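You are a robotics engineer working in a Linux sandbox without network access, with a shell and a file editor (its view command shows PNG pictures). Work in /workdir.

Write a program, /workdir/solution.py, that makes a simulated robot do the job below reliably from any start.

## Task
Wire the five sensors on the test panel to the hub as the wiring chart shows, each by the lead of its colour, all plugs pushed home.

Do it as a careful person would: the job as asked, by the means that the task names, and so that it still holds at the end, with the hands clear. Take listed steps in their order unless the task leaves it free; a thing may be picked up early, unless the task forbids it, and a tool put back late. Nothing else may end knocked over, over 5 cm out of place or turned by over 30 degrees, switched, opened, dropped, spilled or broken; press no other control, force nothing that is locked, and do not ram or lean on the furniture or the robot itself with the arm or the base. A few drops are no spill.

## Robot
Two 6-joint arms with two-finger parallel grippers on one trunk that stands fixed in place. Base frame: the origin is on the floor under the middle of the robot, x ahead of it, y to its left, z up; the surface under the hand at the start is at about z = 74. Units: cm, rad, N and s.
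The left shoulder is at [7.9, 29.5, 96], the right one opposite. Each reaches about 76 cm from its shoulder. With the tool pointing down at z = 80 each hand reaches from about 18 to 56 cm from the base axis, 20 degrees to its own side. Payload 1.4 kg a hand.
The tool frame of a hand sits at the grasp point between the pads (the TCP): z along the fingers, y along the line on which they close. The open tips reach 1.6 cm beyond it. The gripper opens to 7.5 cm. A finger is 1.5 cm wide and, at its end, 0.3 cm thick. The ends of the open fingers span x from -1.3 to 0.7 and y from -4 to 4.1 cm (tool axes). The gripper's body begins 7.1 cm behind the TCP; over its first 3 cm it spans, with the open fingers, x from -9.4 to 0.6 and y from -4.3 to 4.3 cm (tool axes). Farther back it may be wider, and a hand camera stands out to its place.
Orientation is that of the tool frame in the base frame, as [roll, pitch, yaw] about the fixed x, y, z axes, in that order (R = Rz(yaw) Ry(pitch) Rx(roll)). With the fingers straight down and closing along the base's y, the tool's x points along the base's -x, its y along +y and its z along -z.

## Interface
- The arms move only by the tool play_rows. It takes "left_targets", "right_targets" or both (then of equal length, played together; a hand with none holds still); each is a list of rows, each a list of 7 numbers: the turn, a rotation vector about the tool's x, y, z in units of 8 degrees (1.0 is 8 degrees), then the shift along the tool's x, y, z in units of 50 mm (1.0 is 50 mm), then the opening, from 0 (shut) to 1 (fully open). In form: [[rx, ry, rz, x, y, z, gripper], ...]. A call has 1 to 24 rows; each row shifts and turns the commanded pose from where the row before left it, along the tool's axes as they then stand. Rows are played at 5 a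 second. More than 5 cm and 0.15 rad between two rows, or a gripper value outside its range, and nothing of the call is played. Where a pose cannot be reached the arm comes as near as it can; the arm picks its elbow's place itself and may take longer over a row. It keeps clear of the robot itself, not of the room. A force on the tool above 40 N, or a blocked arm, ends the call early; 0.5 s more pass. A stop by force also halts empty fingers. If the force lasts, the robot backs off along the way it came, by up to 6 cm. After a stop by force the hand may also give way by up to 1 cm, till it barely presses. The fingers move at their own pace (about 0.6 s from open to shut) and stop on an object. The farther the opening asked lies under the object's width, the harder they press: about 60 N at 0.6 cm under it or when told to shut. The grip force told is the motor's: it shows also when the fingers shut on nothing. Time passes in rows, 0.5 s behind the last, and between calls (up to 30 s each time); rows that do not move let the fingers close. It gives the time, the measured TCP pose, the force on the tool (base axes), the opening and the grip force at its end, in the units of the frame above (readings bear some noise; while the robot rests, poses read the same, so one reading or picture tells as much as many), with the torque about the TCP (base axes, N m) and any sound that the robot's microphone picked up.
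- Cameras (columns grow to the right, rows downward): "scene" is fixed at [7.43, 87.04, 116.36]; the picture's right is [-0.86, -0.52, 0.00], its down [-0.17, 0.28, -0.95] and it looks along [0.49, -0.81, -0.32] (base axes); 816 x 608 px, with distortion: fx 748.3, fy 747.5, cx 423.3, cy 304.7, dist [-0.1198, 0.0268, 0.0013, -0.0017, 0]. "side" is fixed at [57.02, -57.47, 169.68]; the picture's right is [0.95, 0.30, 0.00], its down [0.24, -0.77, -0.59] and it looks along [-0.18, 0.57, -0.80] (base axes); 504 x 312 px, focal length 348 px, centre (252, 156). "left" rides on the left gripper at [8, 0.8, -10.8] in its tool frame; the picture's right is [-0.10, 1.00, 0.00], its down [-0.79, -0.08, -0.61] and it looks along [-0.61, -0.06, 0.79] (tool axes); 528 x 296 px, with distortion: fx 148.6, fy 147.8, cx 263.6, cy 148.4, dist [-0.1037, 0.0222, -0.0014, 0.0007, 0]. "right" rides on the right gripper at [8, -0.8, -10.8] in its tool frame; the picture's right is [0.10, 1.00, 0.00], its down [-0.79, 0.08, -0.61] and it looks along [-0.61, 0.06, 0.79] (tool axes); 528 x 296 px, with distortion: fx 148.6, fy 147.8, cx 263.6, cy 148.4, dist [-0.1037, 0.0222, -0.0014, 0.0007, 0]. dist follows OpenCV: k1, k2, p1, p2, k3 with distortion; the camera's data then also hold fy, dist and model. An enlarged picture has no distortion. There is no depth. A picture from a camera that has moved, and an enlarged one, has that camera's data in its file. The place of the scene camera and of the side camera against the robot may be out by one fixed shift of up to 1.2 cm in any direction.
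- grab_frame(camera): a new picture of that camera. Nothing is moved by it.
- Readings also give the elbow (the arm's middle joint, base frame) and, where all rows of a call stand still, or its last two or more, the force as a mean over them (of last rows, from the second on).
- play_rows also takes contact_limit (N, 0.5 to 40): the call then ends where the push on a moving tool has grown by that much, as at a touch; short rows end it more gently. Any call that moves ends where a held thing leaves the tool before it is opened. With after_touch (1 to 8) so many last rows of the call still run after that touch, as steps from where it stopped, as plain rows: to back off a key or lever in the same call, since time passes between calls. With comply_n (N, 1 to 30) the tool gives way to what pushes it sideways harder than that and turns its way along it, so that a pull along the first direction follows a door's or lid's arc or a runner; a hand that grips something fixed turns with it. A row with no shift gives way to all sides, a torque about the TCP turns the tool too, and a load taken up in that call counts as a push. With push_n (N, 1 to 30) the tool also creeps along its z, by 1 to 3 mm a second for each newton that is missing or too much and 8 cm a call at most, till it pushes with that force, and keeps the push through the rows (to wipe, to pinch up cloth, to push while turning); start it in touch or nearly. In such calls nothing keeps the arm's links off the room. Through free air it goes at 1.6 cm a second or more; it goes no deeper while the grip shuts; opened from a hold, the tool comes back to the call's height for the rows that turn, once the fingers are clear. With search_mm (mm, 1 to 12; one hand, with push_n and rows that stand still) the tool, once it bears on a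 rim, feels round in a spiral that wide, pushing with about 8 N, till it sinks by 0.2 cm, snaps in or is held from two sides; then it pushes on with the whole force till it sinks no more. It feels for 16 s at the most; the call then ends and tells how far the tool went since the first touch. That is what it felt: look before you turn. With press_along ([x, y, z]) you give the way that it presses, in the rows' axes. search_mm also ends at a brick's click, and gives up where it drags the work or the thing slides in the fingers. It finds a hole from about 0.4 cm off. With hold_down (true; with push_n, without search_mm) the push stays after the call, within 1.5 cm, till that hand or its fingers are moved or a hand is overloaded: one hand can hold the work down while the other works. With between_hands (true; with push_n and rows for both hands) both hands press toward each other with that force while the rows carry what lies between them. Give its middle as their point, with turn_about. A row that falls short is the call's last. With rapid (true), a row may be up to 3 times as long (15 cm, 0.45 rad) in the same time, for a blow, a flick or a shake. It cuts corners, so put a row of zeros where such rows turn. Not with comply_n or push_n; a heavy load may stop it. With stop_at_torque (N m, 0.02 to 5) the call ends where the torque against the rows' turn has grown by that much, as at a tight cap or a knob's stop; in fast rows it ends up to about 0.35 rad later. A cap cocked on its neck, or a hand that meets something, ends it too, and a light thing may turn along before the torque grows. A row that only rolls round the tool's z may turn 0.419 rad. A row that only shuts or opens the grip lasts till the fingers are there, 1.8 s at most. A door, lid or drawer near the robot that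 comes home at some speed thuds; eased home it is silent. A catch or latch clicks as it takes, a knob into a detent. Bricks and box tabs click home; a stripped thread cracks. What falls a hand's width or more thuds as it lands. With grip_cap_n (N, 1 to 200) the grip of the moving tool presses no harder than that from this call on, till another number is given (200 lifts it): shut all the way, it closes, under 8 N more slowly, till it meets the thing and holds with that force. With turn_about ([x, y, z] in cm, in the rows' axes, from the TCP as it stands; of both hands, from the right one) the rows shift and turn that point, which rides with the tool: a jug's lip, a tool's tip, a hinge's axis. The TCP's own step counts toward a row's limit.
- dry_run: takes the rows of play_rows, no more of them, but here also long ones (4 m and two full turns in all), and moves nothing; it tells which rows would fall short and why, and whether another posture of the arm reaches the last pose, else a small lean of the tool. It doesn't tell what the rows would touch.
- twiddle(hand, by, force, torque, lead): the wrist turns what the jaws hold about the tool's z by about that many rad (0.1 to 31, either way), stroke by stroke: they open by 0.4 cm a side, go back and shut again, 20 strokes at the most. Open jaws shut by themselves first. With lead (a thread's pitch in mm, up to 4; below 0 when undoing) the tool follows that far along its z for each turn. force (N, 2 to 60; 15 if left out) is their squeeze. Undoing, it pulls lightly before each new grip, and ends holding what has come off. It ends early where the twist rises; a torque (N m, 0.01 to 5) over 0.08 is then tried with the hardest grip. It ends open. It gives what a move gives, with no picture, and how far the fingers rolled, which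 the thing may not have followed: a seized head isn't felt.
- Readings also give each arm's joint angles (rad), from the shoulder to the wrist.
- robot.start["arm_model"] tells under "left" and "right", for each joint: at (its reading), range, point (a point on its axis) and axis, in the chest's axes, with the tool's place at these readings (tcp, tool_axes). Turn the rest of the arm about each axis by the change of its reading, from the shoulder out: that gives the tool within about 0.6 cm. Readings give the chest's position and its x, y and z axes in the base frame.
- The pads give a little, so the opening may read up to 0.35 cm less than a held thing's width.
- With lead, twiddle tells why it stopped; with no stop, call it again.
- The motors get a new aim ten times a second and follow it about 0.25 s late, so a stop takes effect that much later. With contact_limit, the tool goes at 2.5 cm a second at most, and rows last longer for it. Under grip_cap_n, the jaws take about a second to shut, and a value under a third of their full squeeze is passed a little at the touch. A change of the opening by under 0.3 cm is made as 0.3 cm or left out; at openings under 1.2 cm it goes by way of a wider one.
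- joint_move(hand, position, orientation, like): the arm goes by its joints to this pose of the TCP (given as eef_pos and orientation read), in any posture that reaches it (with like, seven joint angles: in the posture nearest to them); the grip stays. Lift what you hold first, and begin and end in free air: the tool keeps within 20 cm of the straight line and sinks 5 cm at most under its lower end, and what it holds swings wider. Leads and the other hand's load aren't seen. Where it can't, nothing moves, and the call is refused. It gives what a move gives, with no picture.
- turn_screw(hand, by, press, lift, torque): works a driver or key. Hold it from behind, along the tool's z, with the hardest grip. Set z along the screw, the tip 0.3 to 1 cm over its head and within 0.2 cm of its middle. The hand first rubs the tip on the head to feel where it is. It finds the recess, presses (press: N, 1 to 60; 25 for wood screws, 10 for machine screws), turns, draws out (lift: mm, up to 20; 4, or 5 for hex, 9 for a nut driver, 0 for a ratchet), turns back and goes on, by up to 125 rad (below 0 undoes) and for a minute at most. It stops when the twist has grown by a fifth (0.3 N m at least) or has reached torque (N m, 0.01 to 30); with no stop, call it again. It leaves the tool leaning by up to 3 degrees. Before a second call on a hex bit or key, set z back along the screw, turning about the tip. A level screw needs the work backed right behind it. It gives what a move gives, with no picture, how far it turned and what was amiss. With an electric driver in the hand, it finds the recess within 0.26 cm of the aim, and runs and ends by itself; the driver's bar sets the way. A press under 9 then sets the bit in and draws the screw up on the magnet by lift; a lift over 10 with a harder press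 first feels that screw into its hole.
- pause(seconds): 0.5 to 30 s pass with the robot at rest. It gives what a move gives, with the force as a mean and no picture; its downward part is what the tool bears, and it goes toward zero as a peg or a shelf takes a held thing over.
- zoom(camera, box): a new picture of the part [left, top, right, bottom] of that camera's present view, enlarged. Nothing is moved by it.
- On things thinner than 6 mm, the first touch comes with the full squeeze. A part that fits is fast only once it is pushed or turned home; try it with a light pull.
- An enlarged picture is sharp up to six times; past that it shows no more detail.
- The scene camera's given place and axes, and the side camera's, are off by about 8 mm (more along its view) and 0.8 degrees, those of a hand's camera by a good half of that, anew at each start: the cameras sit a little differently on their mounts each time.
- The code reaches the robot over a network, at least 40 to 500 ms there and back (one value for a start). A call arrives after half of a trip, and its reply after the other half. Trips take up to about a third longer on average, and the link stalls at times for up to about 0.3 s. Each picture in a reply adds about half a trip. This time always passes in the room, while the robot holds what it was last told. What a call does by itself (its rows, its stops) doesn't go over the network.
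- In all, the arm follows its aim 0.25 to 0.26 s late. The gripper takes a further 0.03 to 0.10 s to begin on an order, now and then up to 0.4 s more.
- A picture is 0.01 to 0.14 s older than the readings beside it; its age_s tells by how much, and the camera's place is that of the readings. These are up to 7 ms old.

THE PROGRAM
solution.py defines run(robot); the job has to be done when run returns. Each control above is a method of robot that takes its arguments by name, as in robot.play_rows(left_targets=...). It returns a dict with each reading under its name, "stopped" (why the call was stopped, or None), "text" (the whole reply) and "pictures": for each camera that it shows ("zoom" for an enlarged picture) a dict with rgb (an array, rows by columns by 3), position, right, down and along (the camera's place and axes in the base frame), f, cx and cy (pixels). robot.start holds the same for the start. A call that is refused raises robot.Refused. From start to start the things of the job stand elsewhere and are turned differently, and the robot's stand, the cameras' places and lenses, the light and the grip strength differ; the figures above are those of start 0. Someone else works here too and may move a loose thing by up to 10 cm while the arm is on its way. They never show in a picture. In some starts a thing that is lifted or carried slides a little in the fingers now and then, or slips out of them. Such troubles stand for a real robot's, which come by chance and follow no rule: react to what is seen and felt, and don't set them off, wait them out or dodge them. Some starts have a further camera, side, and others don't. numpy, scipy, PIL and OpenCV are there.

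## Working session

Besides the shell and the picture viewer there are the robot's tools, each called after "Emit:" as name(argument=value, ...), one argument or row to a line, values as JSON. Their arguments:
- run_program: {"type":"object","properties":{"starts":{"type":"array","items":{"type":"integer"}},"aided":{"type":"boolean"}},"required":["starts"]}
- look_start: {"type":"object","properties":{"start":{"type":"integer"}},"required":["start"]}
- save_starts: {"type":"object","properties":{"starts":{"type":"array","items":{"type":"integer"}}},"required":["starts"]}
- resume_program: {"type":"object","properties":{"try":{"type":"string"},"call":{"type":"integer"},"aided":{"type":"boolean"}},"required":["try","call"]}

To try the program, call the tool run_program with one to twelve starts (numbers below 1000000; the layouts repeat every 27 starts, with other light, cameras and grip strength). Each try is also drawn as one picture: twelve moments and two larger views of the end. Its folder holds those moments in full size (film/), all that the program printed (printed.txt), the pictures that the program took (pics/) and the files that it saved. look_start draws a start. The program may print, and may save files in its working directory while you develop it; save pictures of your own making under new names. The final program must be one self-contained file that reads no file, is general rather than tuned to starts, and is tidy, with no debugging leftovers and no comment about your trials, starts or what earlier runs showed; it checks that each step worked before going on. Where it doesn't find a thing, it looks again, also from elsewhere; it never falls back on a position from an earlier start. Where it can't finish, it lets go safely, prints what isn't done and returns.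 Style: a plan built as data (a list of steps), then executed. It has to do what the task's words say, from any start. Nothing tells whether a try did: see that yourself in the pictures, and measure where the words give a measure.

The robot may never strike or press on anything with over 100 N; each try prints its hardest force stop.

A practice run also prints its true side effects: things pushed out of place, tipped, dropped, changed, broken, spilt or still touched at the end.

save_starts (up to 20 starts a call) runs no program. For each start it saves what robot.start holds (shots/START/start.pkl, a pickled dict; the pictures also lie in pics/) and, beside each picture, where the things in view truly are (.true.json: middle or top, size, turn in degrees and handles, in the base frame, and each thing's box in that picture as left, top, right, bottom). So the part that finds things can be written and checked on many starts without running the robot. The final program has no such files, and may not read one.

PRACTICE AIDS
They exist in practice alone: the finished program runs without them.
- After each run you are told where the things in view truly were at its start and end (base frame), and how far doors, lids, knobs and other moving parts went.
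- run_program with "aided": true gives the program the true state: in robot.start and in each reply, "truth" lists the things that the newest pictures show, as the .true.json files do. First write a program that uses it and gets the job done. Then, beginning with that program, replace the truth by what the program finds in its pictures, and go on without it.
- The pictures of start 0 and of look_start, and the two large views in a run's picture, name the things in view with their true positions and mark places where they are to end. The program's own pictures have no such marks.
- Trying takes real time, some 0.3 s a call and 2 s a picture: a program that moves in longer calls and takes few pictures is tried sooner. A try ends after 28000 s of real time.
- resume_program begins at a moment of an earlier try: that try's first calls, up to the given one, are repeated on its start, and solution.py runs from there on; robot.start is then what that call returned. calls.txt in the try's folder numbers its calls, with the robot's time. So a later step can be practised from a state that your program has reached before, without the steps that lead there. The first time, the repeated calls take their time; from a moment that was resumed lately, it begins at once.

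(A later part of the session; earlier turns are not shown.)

View /workdir/tmp/a.png

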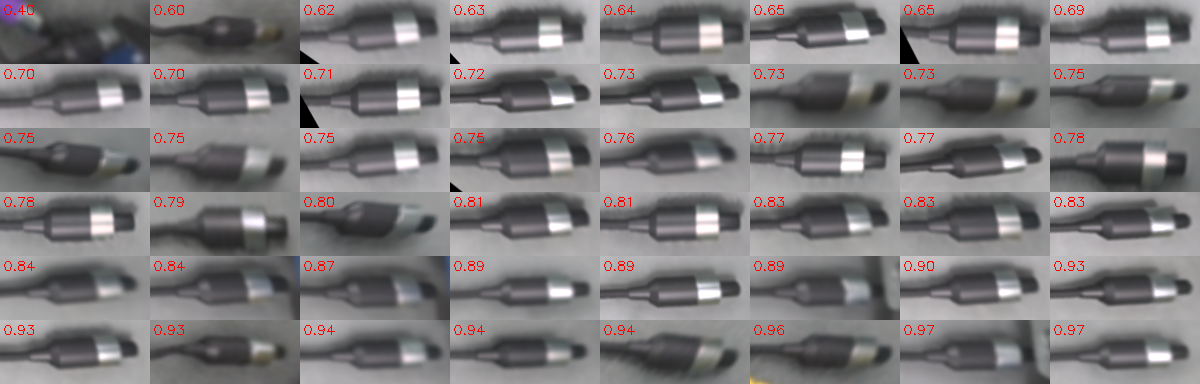

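```bash
cd /workdir; ls; ls src runs; wc -l src/*; cat src/a_geom.py src/b_panel.py
```

```text
data.py
fitmodel.py
lib.py
mont.py
out.txt
pics
plotlay.py
runs
shots
solution.py
src
start0
t_black.py
t_cal.py
t_find.py
t_k.py
t_lay.py
t_panel.py
t_reach.py
t_tips.py
tmp
runs:
003_start0
004_start0
005_start0
005_start1
005_start16
005_start26
006_start1
006_start16
007_start0
007_start14
007_start3
008_start0
009_start0
010_start0
011_start0
012_start0
013_start0
013_start1
013_start16
013_start3
014_start12
014_start19
014_start2
014_start22
014_start26
014_start30
014_start4
014_start5
014_start7
014_start9

src:
a_geom.py
b_panel.py
c_rig.py
d_plug.py
x_aided.py
x_base.py
x_dev.py
x_exp1.py
x_exp2.py
x_exp3.py
x_exp4.py
  114 src/a_geom.py
  123 src/b_panel.py
  274 src/c_rig.py
   73 src/d_plug.py
   74 src/x_aided.py
   59 src/x_base.py
   48 src/x_dev.py
   25 src/x_exp1.py
    9 src/x_exp2.py
   17 src/x_exp3.py
   27 src/x_exp4.py
  843 total
import cv2
import numpy as np
from scipy import ndimage
from scipy.optimize import least_squares
from scipy.spatial.transform import Rotation

SIDES = {"left": 1, "right": -1}
UP = np.array([0.0, 0.0, 1.0])
rad = np.radians


def pose(rotation=np.eye(3), position=(0, 0, 0)):
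    frame = np.eye(4)
    frame[:3, :3], frame[:3, 3] = rotation, position
    return frame


def turn(vector):
    return cv2.Rodrigues(np.asarray(vector, float))[0]


def rotvec(matrix):
    return Rotation.from_matrix(matrix[:3, :3]).as_rotvec()


def twist(six):
    return pose(turn(six[:3]), six[3:6])


def inverse(frame):
    return pose(frame[:3, :3].T, -frame[:3, :3].T @ frame[:3, 3])


def carry(frame, points):
    return np.asarray(points, float) @ frame[:3, :3].T + frame[:3, 3]


def shifted(frame, offset):
    return pose(frame[:3, :3], frame[:3, 3] + offset)


def unit(vector):
    vector = np.asarray(vector, float)
    return vector / (np.linalg.norm(vector, axis=-1, keepdims=True) + 1e-12)


def heading(yaw):
    return np.array([np.cos(yaw), np.sin(yaw), 0.0])


def yaw_of(frame):
    return np.arctan2(frame[1, 0], frame[0, 0])


def wrap(angle):
    return (angle + np.pi) % (2 * np.pi) - np.pi


def tool_axes(yaw, tilt):
    """Fingers down, leaning forward by tilt, with the camera looking toward yaw."""
    return turn([0, 0, yaw]) @ turn([0, -tilt, 0]) @ np.diag([-1.0, 1.0, -1.0])


class Picture:
    """An undistorted picture; frame is the camera's pose (right, down, along)."""

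    def __init__(self, data):
        self.rgb = np.asarray(data["rgb"], np.float32)
        self.smooth, self.tints = cv2.GaussianBlur(balanced(self.rgb), (0, 0), 0.7), {}
        self.f = float(data["f"])
        self.centre = np.array([data["cx"], data["cy"]], float)
        axes = np.array([data["right"], data["down"], data["along"]], float).T
        self.frame = pose(Rotation.from_matrix(axes).as_matrix(), data["position"])

    def pixels(self, local):
        return local[..., :2] / np.maximum(local[..., 2:], 0.5) * self.f + self.centre

    def project(self, points, frame=None):
        return self.pixels(carry(inverse(self.frame if frame is None else frame), points))

    def rays(self, pixels):
        flat = (np.asarray(pixels, float) - self.centre) / self.f
        return np.concatenate([flat, np.ones_like(flat[..., :1])], -1)

    def inside(self, pixels, margin=1):
        height, width = self.rgb.shape[:2]
        return ((pixels >= margin) & (pixels <= [width - 1 - margin, height - 1 - margin])).all(-1)


def sample(image, pixels, border=0.0):
    grid = np.asarray(pixels, np.float32).reshape(pixels.shape[0], -1, 2)
    out = cv2.remap(image, grid, None, cv2.INTER_LINEAR, borderValue=(border,) * 4)
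    return out.reshape(pixels.shape[:-1] + image.shape[2:])


def ramp(value, low, high):
    return np.clip((value - low) / (high - low), 0, 1)


def balanced(rgb):
    """The picture without its colour cast, scaled so that its greys are about 1."""
    few = rgb[::3, ::3].reshape(-1, 3)
    top = few.max(1)
    grey = few[(top - few.min(1) < 0.27 * top) & (top > 65) & (top < 245)]
    return rgb / (np.median(grey, 0) if len(grey) > 100 else np.full(3, 128, np.float32))


def peaks(slope):
    """Place (to a fraction of a sample) and height of each row's maximum."""
    at = np.clip(slope.argmax(1), 1, slope.shape[1] - 2)
    before, top, after = (slope[np.arange(len(slope)), at + k] for k in (-1, 0, 1))
    fraction = 0.5 * (before - after) / np.minimum(before - 2 * top + after, -1e-6)
    return at + np.clip(fraction, -1, 1), np.where((top >= before) & (top >= after), top, 0)


# The panel's frame: origin in the middle hub port, x into the face, y to the left, z up.
SOCKETS = {"A": 18.0, "B": 13.0, "1": 7.6, "2": 3.8, "3": 0.0, "4": -3.8, "5": -7.6,
           "C": -13.0, "D": -18.0, "P": -23.0}
SOCKET_HEIGHT = 4.0
LABEL = (2.0, 2.1, 2.41)
BORE = 0.445


def face_outline():
    """Points and outward normals on the edges of the labels and the bores."""
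    points, normals, is_bore = [], [], []
    width, height, lift = LABEL
    for y in SOCKETS.values():
        for t in np.linspace(-0.38, 0.38, 5):
            for s in (-1, 1):
                points += [[0, y + s * width / 2, lift + t * height], [0, y + t * width, lift + s * height / 2]]
                normals += [[0, s, 0], [0, 0, s]]
                is_bore += [False, False]
        for a in np.linspace(0, 2 * np.pi, 12, endpoint=False):
            points.append([0, y + BORE * np.cos(a), BORE * np.sin(a)])
            normals.append([0, np.cos(a), np.sin(a)])
            is_bore.append(True)
    return np.array(points), np.array(normals, float), np.array(is_bore)


FACE_POINTS, FACE_NORMALS, FACE_BORE = face_outline()


def face_pattern(y, z):
    """Weights for yellow, blue and white at these places of the face."""
    label = np.zeros(y.shape, bool)
    socket, sensor = label.copy(), label.copy()
    for name, at in SOCKETS.items():
        label |= (abs(y - at) < LABEL[0] / 2) & (abs(z - LABEL[2]) < LABEL[1] / 2)
        socket |= np.hypot(y - at, z) < 0.95
        if name in "ABCD":
            sensor |= (abs(y - at) < 1.5) & (abs(z - 1.75) < 3.5)
    hub = (abs(y) < 9.65) & (abs(z - 1.7) < 3.45)
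    near = (y > -26) & (y < 22) & (abs(z - 1.7) < 5.5)
    plain = ~(label | socket)
    yellow = np.where(hub, np.where(plain, 1.0, -2.0), -1.0 * near)
    blue = np.where(sensor, np.where(plain, 1.5, -1.5), np.where(hub, -1.5, -0.3 * near))
    white = np.where(label, 1.5, -0.5 * (hub | sensor))
    return np.dstack([yellow, blue, white]).astype(np.float32)


def face_colours(picture):
    red, green, blue = cv2.split(picture.smooth)
    top = np.maximum(np.maximum(red, green), blue) + 0.1
    low = np.minimum(np.minimum(red, green), blue)
    return np.dstack([ramp((np.minimum(red, green) - blue) / top, 0.15, 0.35) * (red < 1.55 * green),
                      ramp((blue - red) / top, 0.22, 0.4) * ramp((blue - green) / top, 0.1, 0.22) * (green > red),
                      ramp(low, 0.6, 0.9) * ramp(low / top, 0.5, 0.65)]).astype(np.float32)


def match_face(picture, guess, wide):
    """The panel's pose in the camera's frame, roughly, by its pattern of colours."""
    cell = 0.3
    span_y, span_z = (48, 24) if wide else (34, 13)
    y, z = np.meshgrid(np.arange(-span_y, span_y, cell), np.arange(-span_z, span_z, cell))
    seen = sample(face_colours(picture), picture.pixels(carry(guess, np.dstack([0 * y, y, z]))))
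    u, v = np.meshgrid(np.arange(-27, 27, cell), np.arange(-8, 9, cell))

    def place(u, v, roll, scale, slant):
        depth = scale * (1 - slant * u)
        return (np.cos(roll) * u + np.sin(roll) * v) / depth, (np.cos(roll) * v - np.sin(roll) * u) / depth

    def score(shape):
        fit = cv2.matchTemplate(seen, face_pattern(*place(u, v, *shape)), cv2.TM_CCORR) / shape[1]
        _, top, _, at = cv2.minMaxLoc(fit)
        return top, shape, at

    rolls, scales = (np.arange(-9, 10, 3), np.arange(0.76, 1.3, 0.06)) if wide else ((-3, 0, 3), (0.95, 1, 1.05))
    best = max(score((rad(r), s, 0.0)) for r in rolls for s in scales)
    for step in (1, 0.5):
        for change in np.diag([rad(1.5), 0.03, 0.003])[::-1] * step:
            for sign in (-1, 1):
                while (other := score(tuple(best[1] + sign * change)))[0] > best[0]:
                    best = other
    _, shape, (column, row) = best
    u, v = (a.ravel() for a in np.meshgrid([-14, -5, 5, 14], [-1.0, 4.0]))
    model = np.c_[0 * u, np.transpose(place(u, v, *shape))]
    found = np.c_[0 * u, u + 27 - span_y + column * cell, v + 8 - span_z + row * cell]
    target = picture.pixels(carry(guess, found))
    pixel = np.linalg.norm(guess[:3, 3]) / picture.f

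    def misfit(six):
        return np.r_[(picture.pixels(carry(guess @ twist(six), model)) - target).ravel() * pixel, six[:3] * 2]

    return guess @ twist(least_squares(misfit, np.zeros(6)).x)


def fit_face(picture, guess, reaches=(0.7, 0.5, 0.3, 0.2, 0.15)):
    """Refine the panel's pose on its edges: the pose, its covariance and how many edges agree."""
    white, bright = picture.smooth.min(2), picture.smooth.max(2)
    kinds = np.c_[FACE_BORE, ~FACE_BORE & (FACE_NORMALS[:, 1] != 0), ~FACE_BORE & (FACE_NORMALS[:, 1] == 0)]
    for reach in reaches:
        steps = np.linspace(-reach, reach, 21)
        lines = picture.pixels(carry(guess, FACE_POINTS[:, None] + FACE_NORMALS[:, None] * steps[:, None]))
        profile = np.where(FACE_BORE[:, None], sample(bright, lines), -sample(white, lines))
        at, slope = peaks(np.gradient(profile, axis=1) / (steps[1] - steps[0]))
        usable = (slope > 0.8) & picture.inside(lines).all(1)
        if usable.sum() < 25:
            return guess, np.eye(6), 0
        points, normals = FACE_POINTS[usable], FACE_NORMALS[usable]
        edge = picture.pixels(carry(guess, points + normals * (steps[0] + at[usable] * (steps[1] - steps[0]))[:, None]))
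        along = picture.pixels(carry(guess, points + np.cross(normals, [0.01, 0, 0]))) - lines[usable, 10]
        across = unit(along[:, ::-1] * [1, -1])
        across *= np.sign(((lines[usable, -1] - lines[usable, 0]) * across).sum(1))[:, None]

        def misfit(x):
            """x holds the change of pose, and how far blur has moved each kind of edge."""
            gaps = ((picture.pixels(carry(guess @ twist(x), points)) - edge) * across).sum(1) + kinds[usable] @ x[6:]
            return np.r_[gaps, x[:8] * [10, 10, 10, 0.2, 0.2, 0.2, 2, 2], 10 * (x[8] - x[7])]

        pixel = np.median(np.linalg.norm(lines[usable, -1] - lines[usable, 0], axis=1)) / (2 * reach)
        fit = least_squares(misfit, np.zeros(9), loss="cauchy", f_scale=max(0.4, 0.25 * reach * pixel), x_scale="jac")
        guess = guess @ twist(fit.x)
    agree = abs(fit.fun) < 0.6
    spread = np.linalg.inv(fit.jac[agree].T @ fit.jac[agree] + 1e-3 * np.eye(9))[:6, :6]
    return guess, 0.5 ** 2 * spread, int(agree[:-9].sum())
```

```bash
cd /workdir; cat src/c_rig.py src/d_plug.py
```

```text
JOINTS = [0, 1, 3, 4, 5, 6]
STIFFNESS = np.array([80.0, 80.0, 80.0, 10.0, 10.0, 10.0])
FULL_OPENING = 7.5
FINGERTIP = np.array([0.6, 0.0, 1.45])


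class Failed(Exception):
    """A step did not work; the text says what was seen or felt."""


def read_pose(reply, side):
    return pose(Rotation.from_euler("xyz", reply[side + "_orientation"]).as_matrix(), reply[side + "_eef_pos"])


def rows_through(path, step):
    """Rows (turn, shift) in the tool's own axes that lead straight from pose to pose."""
    rows = []
    for here, there in zip(path, path[1:]):
        spin, way = rotvec(inverse(here) @ there), there[:3, 3] - here[:3, 3]
        count = int(max(1, np.ceil(np.linalg.norm(way) / step), np.ceil(np.linalg.norm(spin) / 0.14)))
        rows += [np.r_[spin, way @ here[:3, :3] @ turn(spin * k / count)] / count for k in range(count)]
    return rows


class Arm:
    """The kinematics of one arm, in the terms of its own readings."""

    def __init__(self, start, side):
        model = start["arm_model"][side]
        chest = pose(np.array(start["chest axes"]).T, start["chest position"])
        self.axes = unit(np.array(model["axis"])[JOINTS]) @ chest[:3, :3].T
        self.points = carry(chest, np.array(model["point"])[JOINTS])
        self.zero = np.array(model["at"])[JOINTS]
        self.limits = np.array(model["range"])[JOINTS]
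        self.tool = chest @ pose(Rotation.from_matrix(np.array(model["tool_axes"]).T).as_matrix(), model["tcp"])
        self.mount = inverse(read_pose(start, side)) @ Picture(start["pictures"][side]).frame
        self.camera = self.mount.copy()

    def chain(self, angles):
        """The tool's pose, and each joint's axis and a point on it."""
        frame, axes, points = np.eye(4), [], []
        for axis, point, angle in zip(self.axes, self.points, angles - self.zero):
            axes.append(frame[:3, :3] @ axis)
            points.append(carry(frame, point))
            spin = turn(axis * angle)
            frame = frame @ pose(spin, point - spin @ point)
        return frame @ self.tool, np.array(axes), np.array(points)

    def solve(self, goal):
        """Joint angles for a pose of the tool, and their room to the limits (below 0: out of reach)."""
        wrist = carry(goal @ inverse(self.tool), self.points[5]) - self.points[0]
        angles = np.array([np.arctan2(wrist[1], wrist[0]) * self.axes[0, 2], 0.8, 1.7, 0.2, np.pi / 2, 0.0])
        bearing = wrap(np.arctan2(goal[1, 2] - goal[1, 0], goal[0, 2] - goal[0, 0]) - np.arctan2(wrist[1], wrist[0]))
        angles[5] = bearing * self.axes[5, 2]
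        for _ in range(25):
            frame, axes, points = self.chain(angles)
            gap = np.r_[20 * cv2.Rodrigues(goal[:3, :3] @ frame[:3, :3].T)[0].ravel(), goal[:3, 3] - frame[:3, 3]]
            if np.linalg.norm(gap) < 0.02:
                break
            jacobian = np.c_[20 * axes, np.cross(axes, frame[:3, 3] - points)].T
            step = jacobian.T @ np.linalg.solve(jacobian @ jacobian.T + np.eye(6), gap)
            angles = angles + step / max(1, abs(step).max() / 0.4)
        else:
            return angles, -1.0
        return angles, min((angles - self.limits[:, 0]).min(), (self.limits[:, 1] - angles).min(), angles[2] - 0.45)

    def error(self, angles, values):
        """What the joints' offsets and their sag under the arm's weight do to the tool's pose."""
        _, axes, points = self.chain(angles)
        levers = [np.cross(points[4] - points[j], -UP) @ axes[j] / 40 for j in (1, 2, 3)]
        frame = np.eye(4)
        for axis, point, angle in zip(axes, points, values[:6] + np.r_[0, values[6:9] * levers, 0, 0]):
            spin = turn(axis * angle)
            frame = frame @ pose(spin, point - spin @ point)
        return frame


class Calibration:
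    """A Kalman filter for the panel's place and for how far each hand truly is from its reading.

    For each arm it holds the joints' offsets (6), their sag (3), the camera's mount (6) and a
    slack (6) that is forgotten as the arm moves on.
    """

    SLACK = np.r_[[0.005] * 3, [0.1] * 3]
    ARM = np.r_[0.015, 0.015, 0.015, 0.03, 0.03, 0.06, [0.012] * 3, [0.008] * 3, [0.15] * 3, SLACK]
    FIRST = {"left": 4, "right": 25}

    def __init__(self, arms, table):
        self.arms = arms
        self.mean = np.r_[52.0, 0.0, table + SOCKET_HEIGHT, 0.0, np.zeros(42)]
        self.spread = np.diag(np.r_[30, 30, 1.0, 0.5, self.ARM, self.ARM] ** 2)

    def panel(self, state=None):
        state = self.mean if state is None else state
        return pose(turn([0, 0, state[3]]), state[:3])

    def ends(self, side, angles, state=None):
        """The true pose of the hand is before @ reading @ after."""
        values = (self.mean if state is None else state)[self.FIRST[side]:][:21]
        return self.arms[side].error(angles, values), twist(values[9:15] + values[15:21])

    def hand(self, side, reading, angles, state=None):
        before, after = self.ends(side, angles, state)
        return before @ reading @ after

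    def moved(self, side, distance):
        keep = np.ones(len(self.mean))
        slack = np.arange(15, 21) + self.FIRST[side]
        keep[slack] = np.exp(-distance / 25)
        self.mean *= keep
        self.spread *= np.outer(keep, keep)
        self.spread[slack, slack] += self.SLACK ** 2 * (1 - keep[slack] ** 2)

    def update(self, misfit, noise, gate):
        """Take in a measurement, given as its misfit for any state, unless it is too unlikely."""
        state = self.mean.copy()
        for _ in range(3):
            gap = misfit(state)
            slope = np.array([misfit(state + step) - gap for step in 1e-5 * np.eye(len(state))]).T / 1e-5
            surprise = gap + slope @ (self.mean - state)
            doubt = slope @ self.spread @ slope.T + noise
            gain = self.spread @ slope.T @ np.linalg.inv(doubt)
            state = self.mean - gain @ surprise
        if surprise @ np.linalg.solve(doubt, surprise) > gate:
            return False
        self.mean, self.spread = state, self.spread - gain @ doubt @ gain.T
        return True


class Rig:
    """Moves the hands and takes pictures, all in true (calibrated) poses."""

    def __init__(self, robot):
        self.robot, self.reply = robot, robot.start
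        self.arms = {side: Arm(robot.start, side) for side in SIDES}
        self.calibration = Calibration(self.arms, 74.0)
        self.opening = {side: FULL_OPENING for side in SIDES}

    @property
    def panel(self):
        return self.calibration.panel()

    @property
    def table(self):
        return self.calibration.mean[2] - SOCKET_HEIGHT

    def angles(self, side):
        return np.array(self.reply[side + "_joint angles"])[JOINTS]

    def hand(self, side):
        return self.calibration.hand(side, read_pose(self.reply, side), self.angles(side))

    def gap(self, side):
        return self.reply[side + "_opening"]

    def force(self, side):
        return np.array(self.reply.get(side + "_mean force", self.reply[side + "_contact_force"]))

    def reaches(self, side, goal, room=0.06):
        return self.arms[side].solve(goal)[1] > room

    def play(self, side, rows, **options):
        """Play rows (turn in rad, shift in cm); returns why the call was stopped, if it was."""
        grip = float(np.clip(self.opening[side] / FULL_OPENING, 0, 1))
        rows = [[*map(float, np.r_[np.degrees(row[:3]) / 8, np.array(row[3:]) / 5]), grip] for row in rows]
        for first in range(0, len(rows), 24):
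            before = read_pose(self.reply, side)
            self.reply = self.robot.play_rows(**{side + "_targets": rows[first:first + 24]}, **options)
            change = inverse(before) @ read_pose(self.reply, side)
            self.calibration.moved(side, 0.5 + np.linalg.norm(change[:3, 3]) + 40 * np.linalg.norm(rotvec(change)))
            if self.reply["stopped"]:
                break
        return self.reply["stopped"]

    def move(self, side, *goals, opening=None, step=3.0, rest=1, **options):
        """Go in straight lines through these true poses."""
        if opening is not None:
            self.opening[side] = opening
        path = [read_pose(self.reply, side)] + [self.as_read(side, goal) for goal in goals]
        return self.play(side, rows_through(path, step) + [np.zeros(6)] * rest, **options)

    def as_read(self, side, goal):
        before, after = self.calibration.ends(side, self.arms[side].solve(goal)[0])
        return inverse(before) @ goal @ inverse(after)

    def press(self, side, point, direction, forces):
        """Push at a point with these forces in turn, by winding up each soft joint as the force needs it."""
        arm, angles = self.arms[side], self.angles(side)
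        start, axes, points = arm.chain(angles)
        windup = np.cross(axes, point - points) @ direction / 100 / STIFFNESS
        path = [start] + [arm.chain(angles + force * windup)[0] for force in forces]
        return self.play(side, rows_through(path, 4.5))

    def grip(self, side, opening, rows=2):
        self.opening[side] = opening
        self.play(side, [np.zeros(6)] * rows)
        return self.gap(side)

    def shoot(self, side, box):
        """An enlarged picture from a hand's camera, with the camera's true pose."""
        reply = self.robot.zoom(camera=side, box=[int(round(edge)) for edge in box])
        picture = Picture(reply["pictures"]["zoom"])
        picture.side, picture.angles = side, self.angles(side)
        picture.reading = picture.frame @ inverse(self.arms[side].mount)
        picture.frame = self.camera(picture)
        return picture

    def camera(self, picture, state=None):
        hand = self.calibration.hand(picture.side, picture.reading, picture.angles, state)
        return hand @ self.arms[picture.side].camera

    def look(self, side, point, zoom):
        """A picture about a point in the room, enlarged by zoom."""
        lens = self.robot.start["pictures"][side]
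        size = np.array(lens["rgb"].shape[1::-1])
        local = carry(inverse(self.hand(side) @ self.arms[side].camera), point)
        flat = local[:2] / max(local[2], 1.0)
        flat *= 1 + lens.get("dist", [0])[0] * min(flat @ flat, 1.5)
        half = size / zoom / 2
        middle = np.clip(flat * lens["f"] + [lens["cx"], lens["cy"]], half, size - half)
        return self.shoot(side, np.r_[middle - half, middle + half])

    def sight_panel(self, picture, wide=False):
        """Improve the calibration by a picture of the panel; tells whether it was recognised."""
        expected = inverse(picture.frame) @ self.panel
        for search in ([True] if wide else [None, False]):
            guess = expected if search is None else match_face(picture, expected, search)
            seen, noise, support = fit_face(picture, guess)

            def misfit(state):
                gap = inverse(seen) @ inverse(self.camera(picture, state)) @ self.calibration.panel(state)
                return np.r_[rotvec(gap), gap[:3, 3]]

            floor = np.diag(np.r_[[0.001] * 3, [0.015] * 3] ** 2)
            if support >= 70 and self.calibration.update(misfit, noise + floor, 45):
                picture.frame = self.camera(picture)
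                return True
        return False

    def find_fingertips(self, side):
        """Measure where the fingertips are as the hand's camera sees them, against the bare table."""
        arm, views = self.arms[side], []
        for opening in (FULL_OPENING, 4.6, 1.8):
            gap = self.grip(side, opening, rows=3)
            picture = self.look(side, carry(self.hand(side), FINGERTIP), 4)
            views.append((picture, cv2.GaussianBlur(picture.rgb.max(2), (0, 0), 1), gap))
        bare = np.max([grey for _, grey, _ in views], 0)
        tips = []
        for picture, grey, gap in views:
            parts = ndimage.label(ndimage.binary_opening(grey < 0.72 * bare, iterations=2))[0]
            rows, columns = np.nonzero(parts)
            scale = picture.f / np.linalg.norm(FINGERTIP - arm.mount[:3, 3])
            for sign in (-1, 1):
                point = FINGERTIP + [0, sign * (gap / 2 + 0.15), 0]
                u, v = picture.project(point, arm.mount)
                near = (abs(columns - u) < 1.2 * scale) & (abs(rows - v) < 1.4 * scale)
                if near.any():
                    finger = parts[rows, columns] == np.bincount(parts[rows, columns][near]).argmax()
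                    top = rows[finger].min()
                    tips.append((picture, point, [columns[finger & (rows <= top + 0.12 * scale)].mean(), top]))

        def misfit(shift):
            return np.ravel([picture.project(point, shifted(arm.mount, shift)) - at for picture, point, at in tips])

        if len(tips) < 5:
            return False
        fit = least_squares(misfit, least_squares(misfit, np.zeros(3), loss="soft_l1").x, loss="cauchy")
        if (abs(fit.fun).reshape(-1, 2).max(1) < 2.5).sum() < 5:
            return False
        arm.camera = shifted(arm.mount, fit.x)
        return True



# A plug's frame: origin in the middle of its coloured body, x toward its tip.
RADIUS, REAR, COLLAR, NOSE, TIP = 0.76, -0.9, 1.08, 2.2, 3.15
HUES = {"orange": (21, 13, 0.7), "yellow": (49, 14, 0.7), "green": (137, 25, 0.5), "purple": (277, 27, 0.48)}
COLOURS = [*HUES, "black"]


def tint(picture, colour):
    """A map that is higher by about 1 on a lead of this colour than around it."""
    if colour not in picture.tints:
        hue, saturation, value = cv2.split(cv2.cvtColor(picture.smooth, cv2.COLOR_RGB2HSV))
        if colour == "black":
            dark, grey = -np.log(value + 0.05) / 0.6, 1 - ramp(saturation, 0.2, 0.4) * ramp(value, 0.2, 0.45)
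            grey = cv2.erode(grey, np.ones((3, 3))) + 1e-4
            around = cv2.GaussianBlur(dark * grey, (0, 0), 12) / cv2.GaussianBlur(grey, (0, 0), 12)
            picture.tints[colour] = grey * dark + (1 - grey) * around
        else:
            middle, width, full = HUES[colour]
            picture.tints[colour] = ramp(abs(hue - middle), width + 3, width - 3) * ramp(saturation, 0.3 * full, full)
    return picture.tints[colour]


def spots(alongs, acrosses, radius=0.0):
    """Places (along, across, toward the viewer) on or beside a plug."""
    return np.array([[s, w, np.sqrt(max(radius ** 2 - w ** 2, 0))] for s in alongs for w in acrosses])


COLOURED = [spots((-0.7, -0.2, 0.3, 0.8), (w,), RADIUS) for w in (-0.52, 0, 0.52)] + [spots((-1.6, -2.0, -2.4), (0,), 0.3)]
UNCOLOURED = [spots((-0.7, 0, 0.7), (1.0, 1.15)), spots((-0.7, 0, 0.7), (-1.0, -1.15)),
              spots((-2.0, -2.4), (-0.72, 0.72)), spots((1.35, 1.9), (-0.3, 0, 0.3), RADIUS)]
SNOUT = [spots((2.65, 2.95), (-0.15, 0.15), 0.4), spots((2.9, 3.2), (-0.7, 0.7))]


def match_plug(picture, colour, centre, yaws, span):
    """The best match (score up to 1, pose) for a level plug near centre, with one of these yaws."""
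    steps = np.linspace(-span, span, int(max(5, span * 10 + 1)))
    places = centre + np.array([[x, y, 0] for x in steps for y in steps])
    along = np.c_[np.cos(yaws), np.sin(yaws), 0 * yaws]
    across = unit(np.cross(picture.frame[:3, 3] - centre, along))
    axes = np.stack([along, across, np.cross(along, across)], 1)

    def seen(parts, colour):
        return [sample(tint(picture, colour), picture.project(places[:, None, None] + part @ axes), np.nan) for part in parts]

    inner, outer, (nose, cheeks) = seen(COLOURED, colour), seen(UNCOLOURED, colour), seen(SNOUT, "black")
    low = np.minimum(outer[0].mean(2), outer[1].mean(2))[..., None]
    contrast = np.maximum(np.mean(inner[:3], (0, 3))[..., None] - low, 0.7)
    faults = [ramp((part - low) / contrast, 0.75, 0.35).mean(2) for part in inner]
    faults += [ramp((part - low) / contrast, 0.3, 0.75).mean(2) for part in outer]
    faults.append(ramp(nose.mean(2) - cheeks.mean(2), 0.6, 0) * ramp(across[:, 0] * 0 + 1 - abs(along @ unit(picture.frame[:3, 3] - centre)), 0.1, 0.4))
    score = np.nan_to_num(1 - np.sum(faults, 0) / 3 - 0.02 * np.mean([part.mean(2) for part in outer], 0) + 0.02 * np.mean(inner[:3], (0, 3)))
    place, yaw = np.unravel_index(score.argmax(), score.shape)
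    return score.max(), pose(turn([0, 0, yaws[yaw]]), places[place])


def find_plugs(picture, colour, height, visible):
    """All plugs of a colour that lie at this height where visible(points) holds: (score, pose), best first."""
    eye, cell = picture.frame[:3, 3], 0.2
    x, y = np.meshgrid(*[np.arange(-45, 45, cell) + eye[k] for k in (0, 1)])
    plane = np.dstack([x, y, 0 * x + height])
    pixels = picture.project(plane)
    seen = sample(tint(picture, colour), pixels)
    blob = cv2.GaussianBlur(cv2.morphologyEx(seen, cv2.MORPH_OPEN, np.ones((4, 4))), (0, 0), 2.5)
    blob -= cv2.morphologyEx(blob, cv2.MORPH_OPEN, np.ones((15, 15)))
    tops = (blob == cv2.dilate(blob, np.ones((5, 5)))) & (blob > 0.15) & picture.inside(pixels, 8)
    centres = plane[tops][np.argsort(-blob[tops])]
    matches = [match_plug(picture, colour, centre, rad(np.arange(0, 360, 12.0)), 0.8) for centre in centres[visible(centres)][:30]]
    plugs = []
    for score, plug in sorted(matches, key=lambda match: -match[0]):
        if score > 0.4 and all(np.linalg.norm(plug[:3, 3] - other[:3, 3]) > 1.4 for _, other in plugs):
            plugs.append(match_plug(picture, colour, plug[:3, 3], yaw_of(plug) + rad(np.arange(-9, 10, 3.0)), 0.2))
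    return sorted([match for match in plugs if match[0] > 0.55], key=lambda match: -match[0])
```

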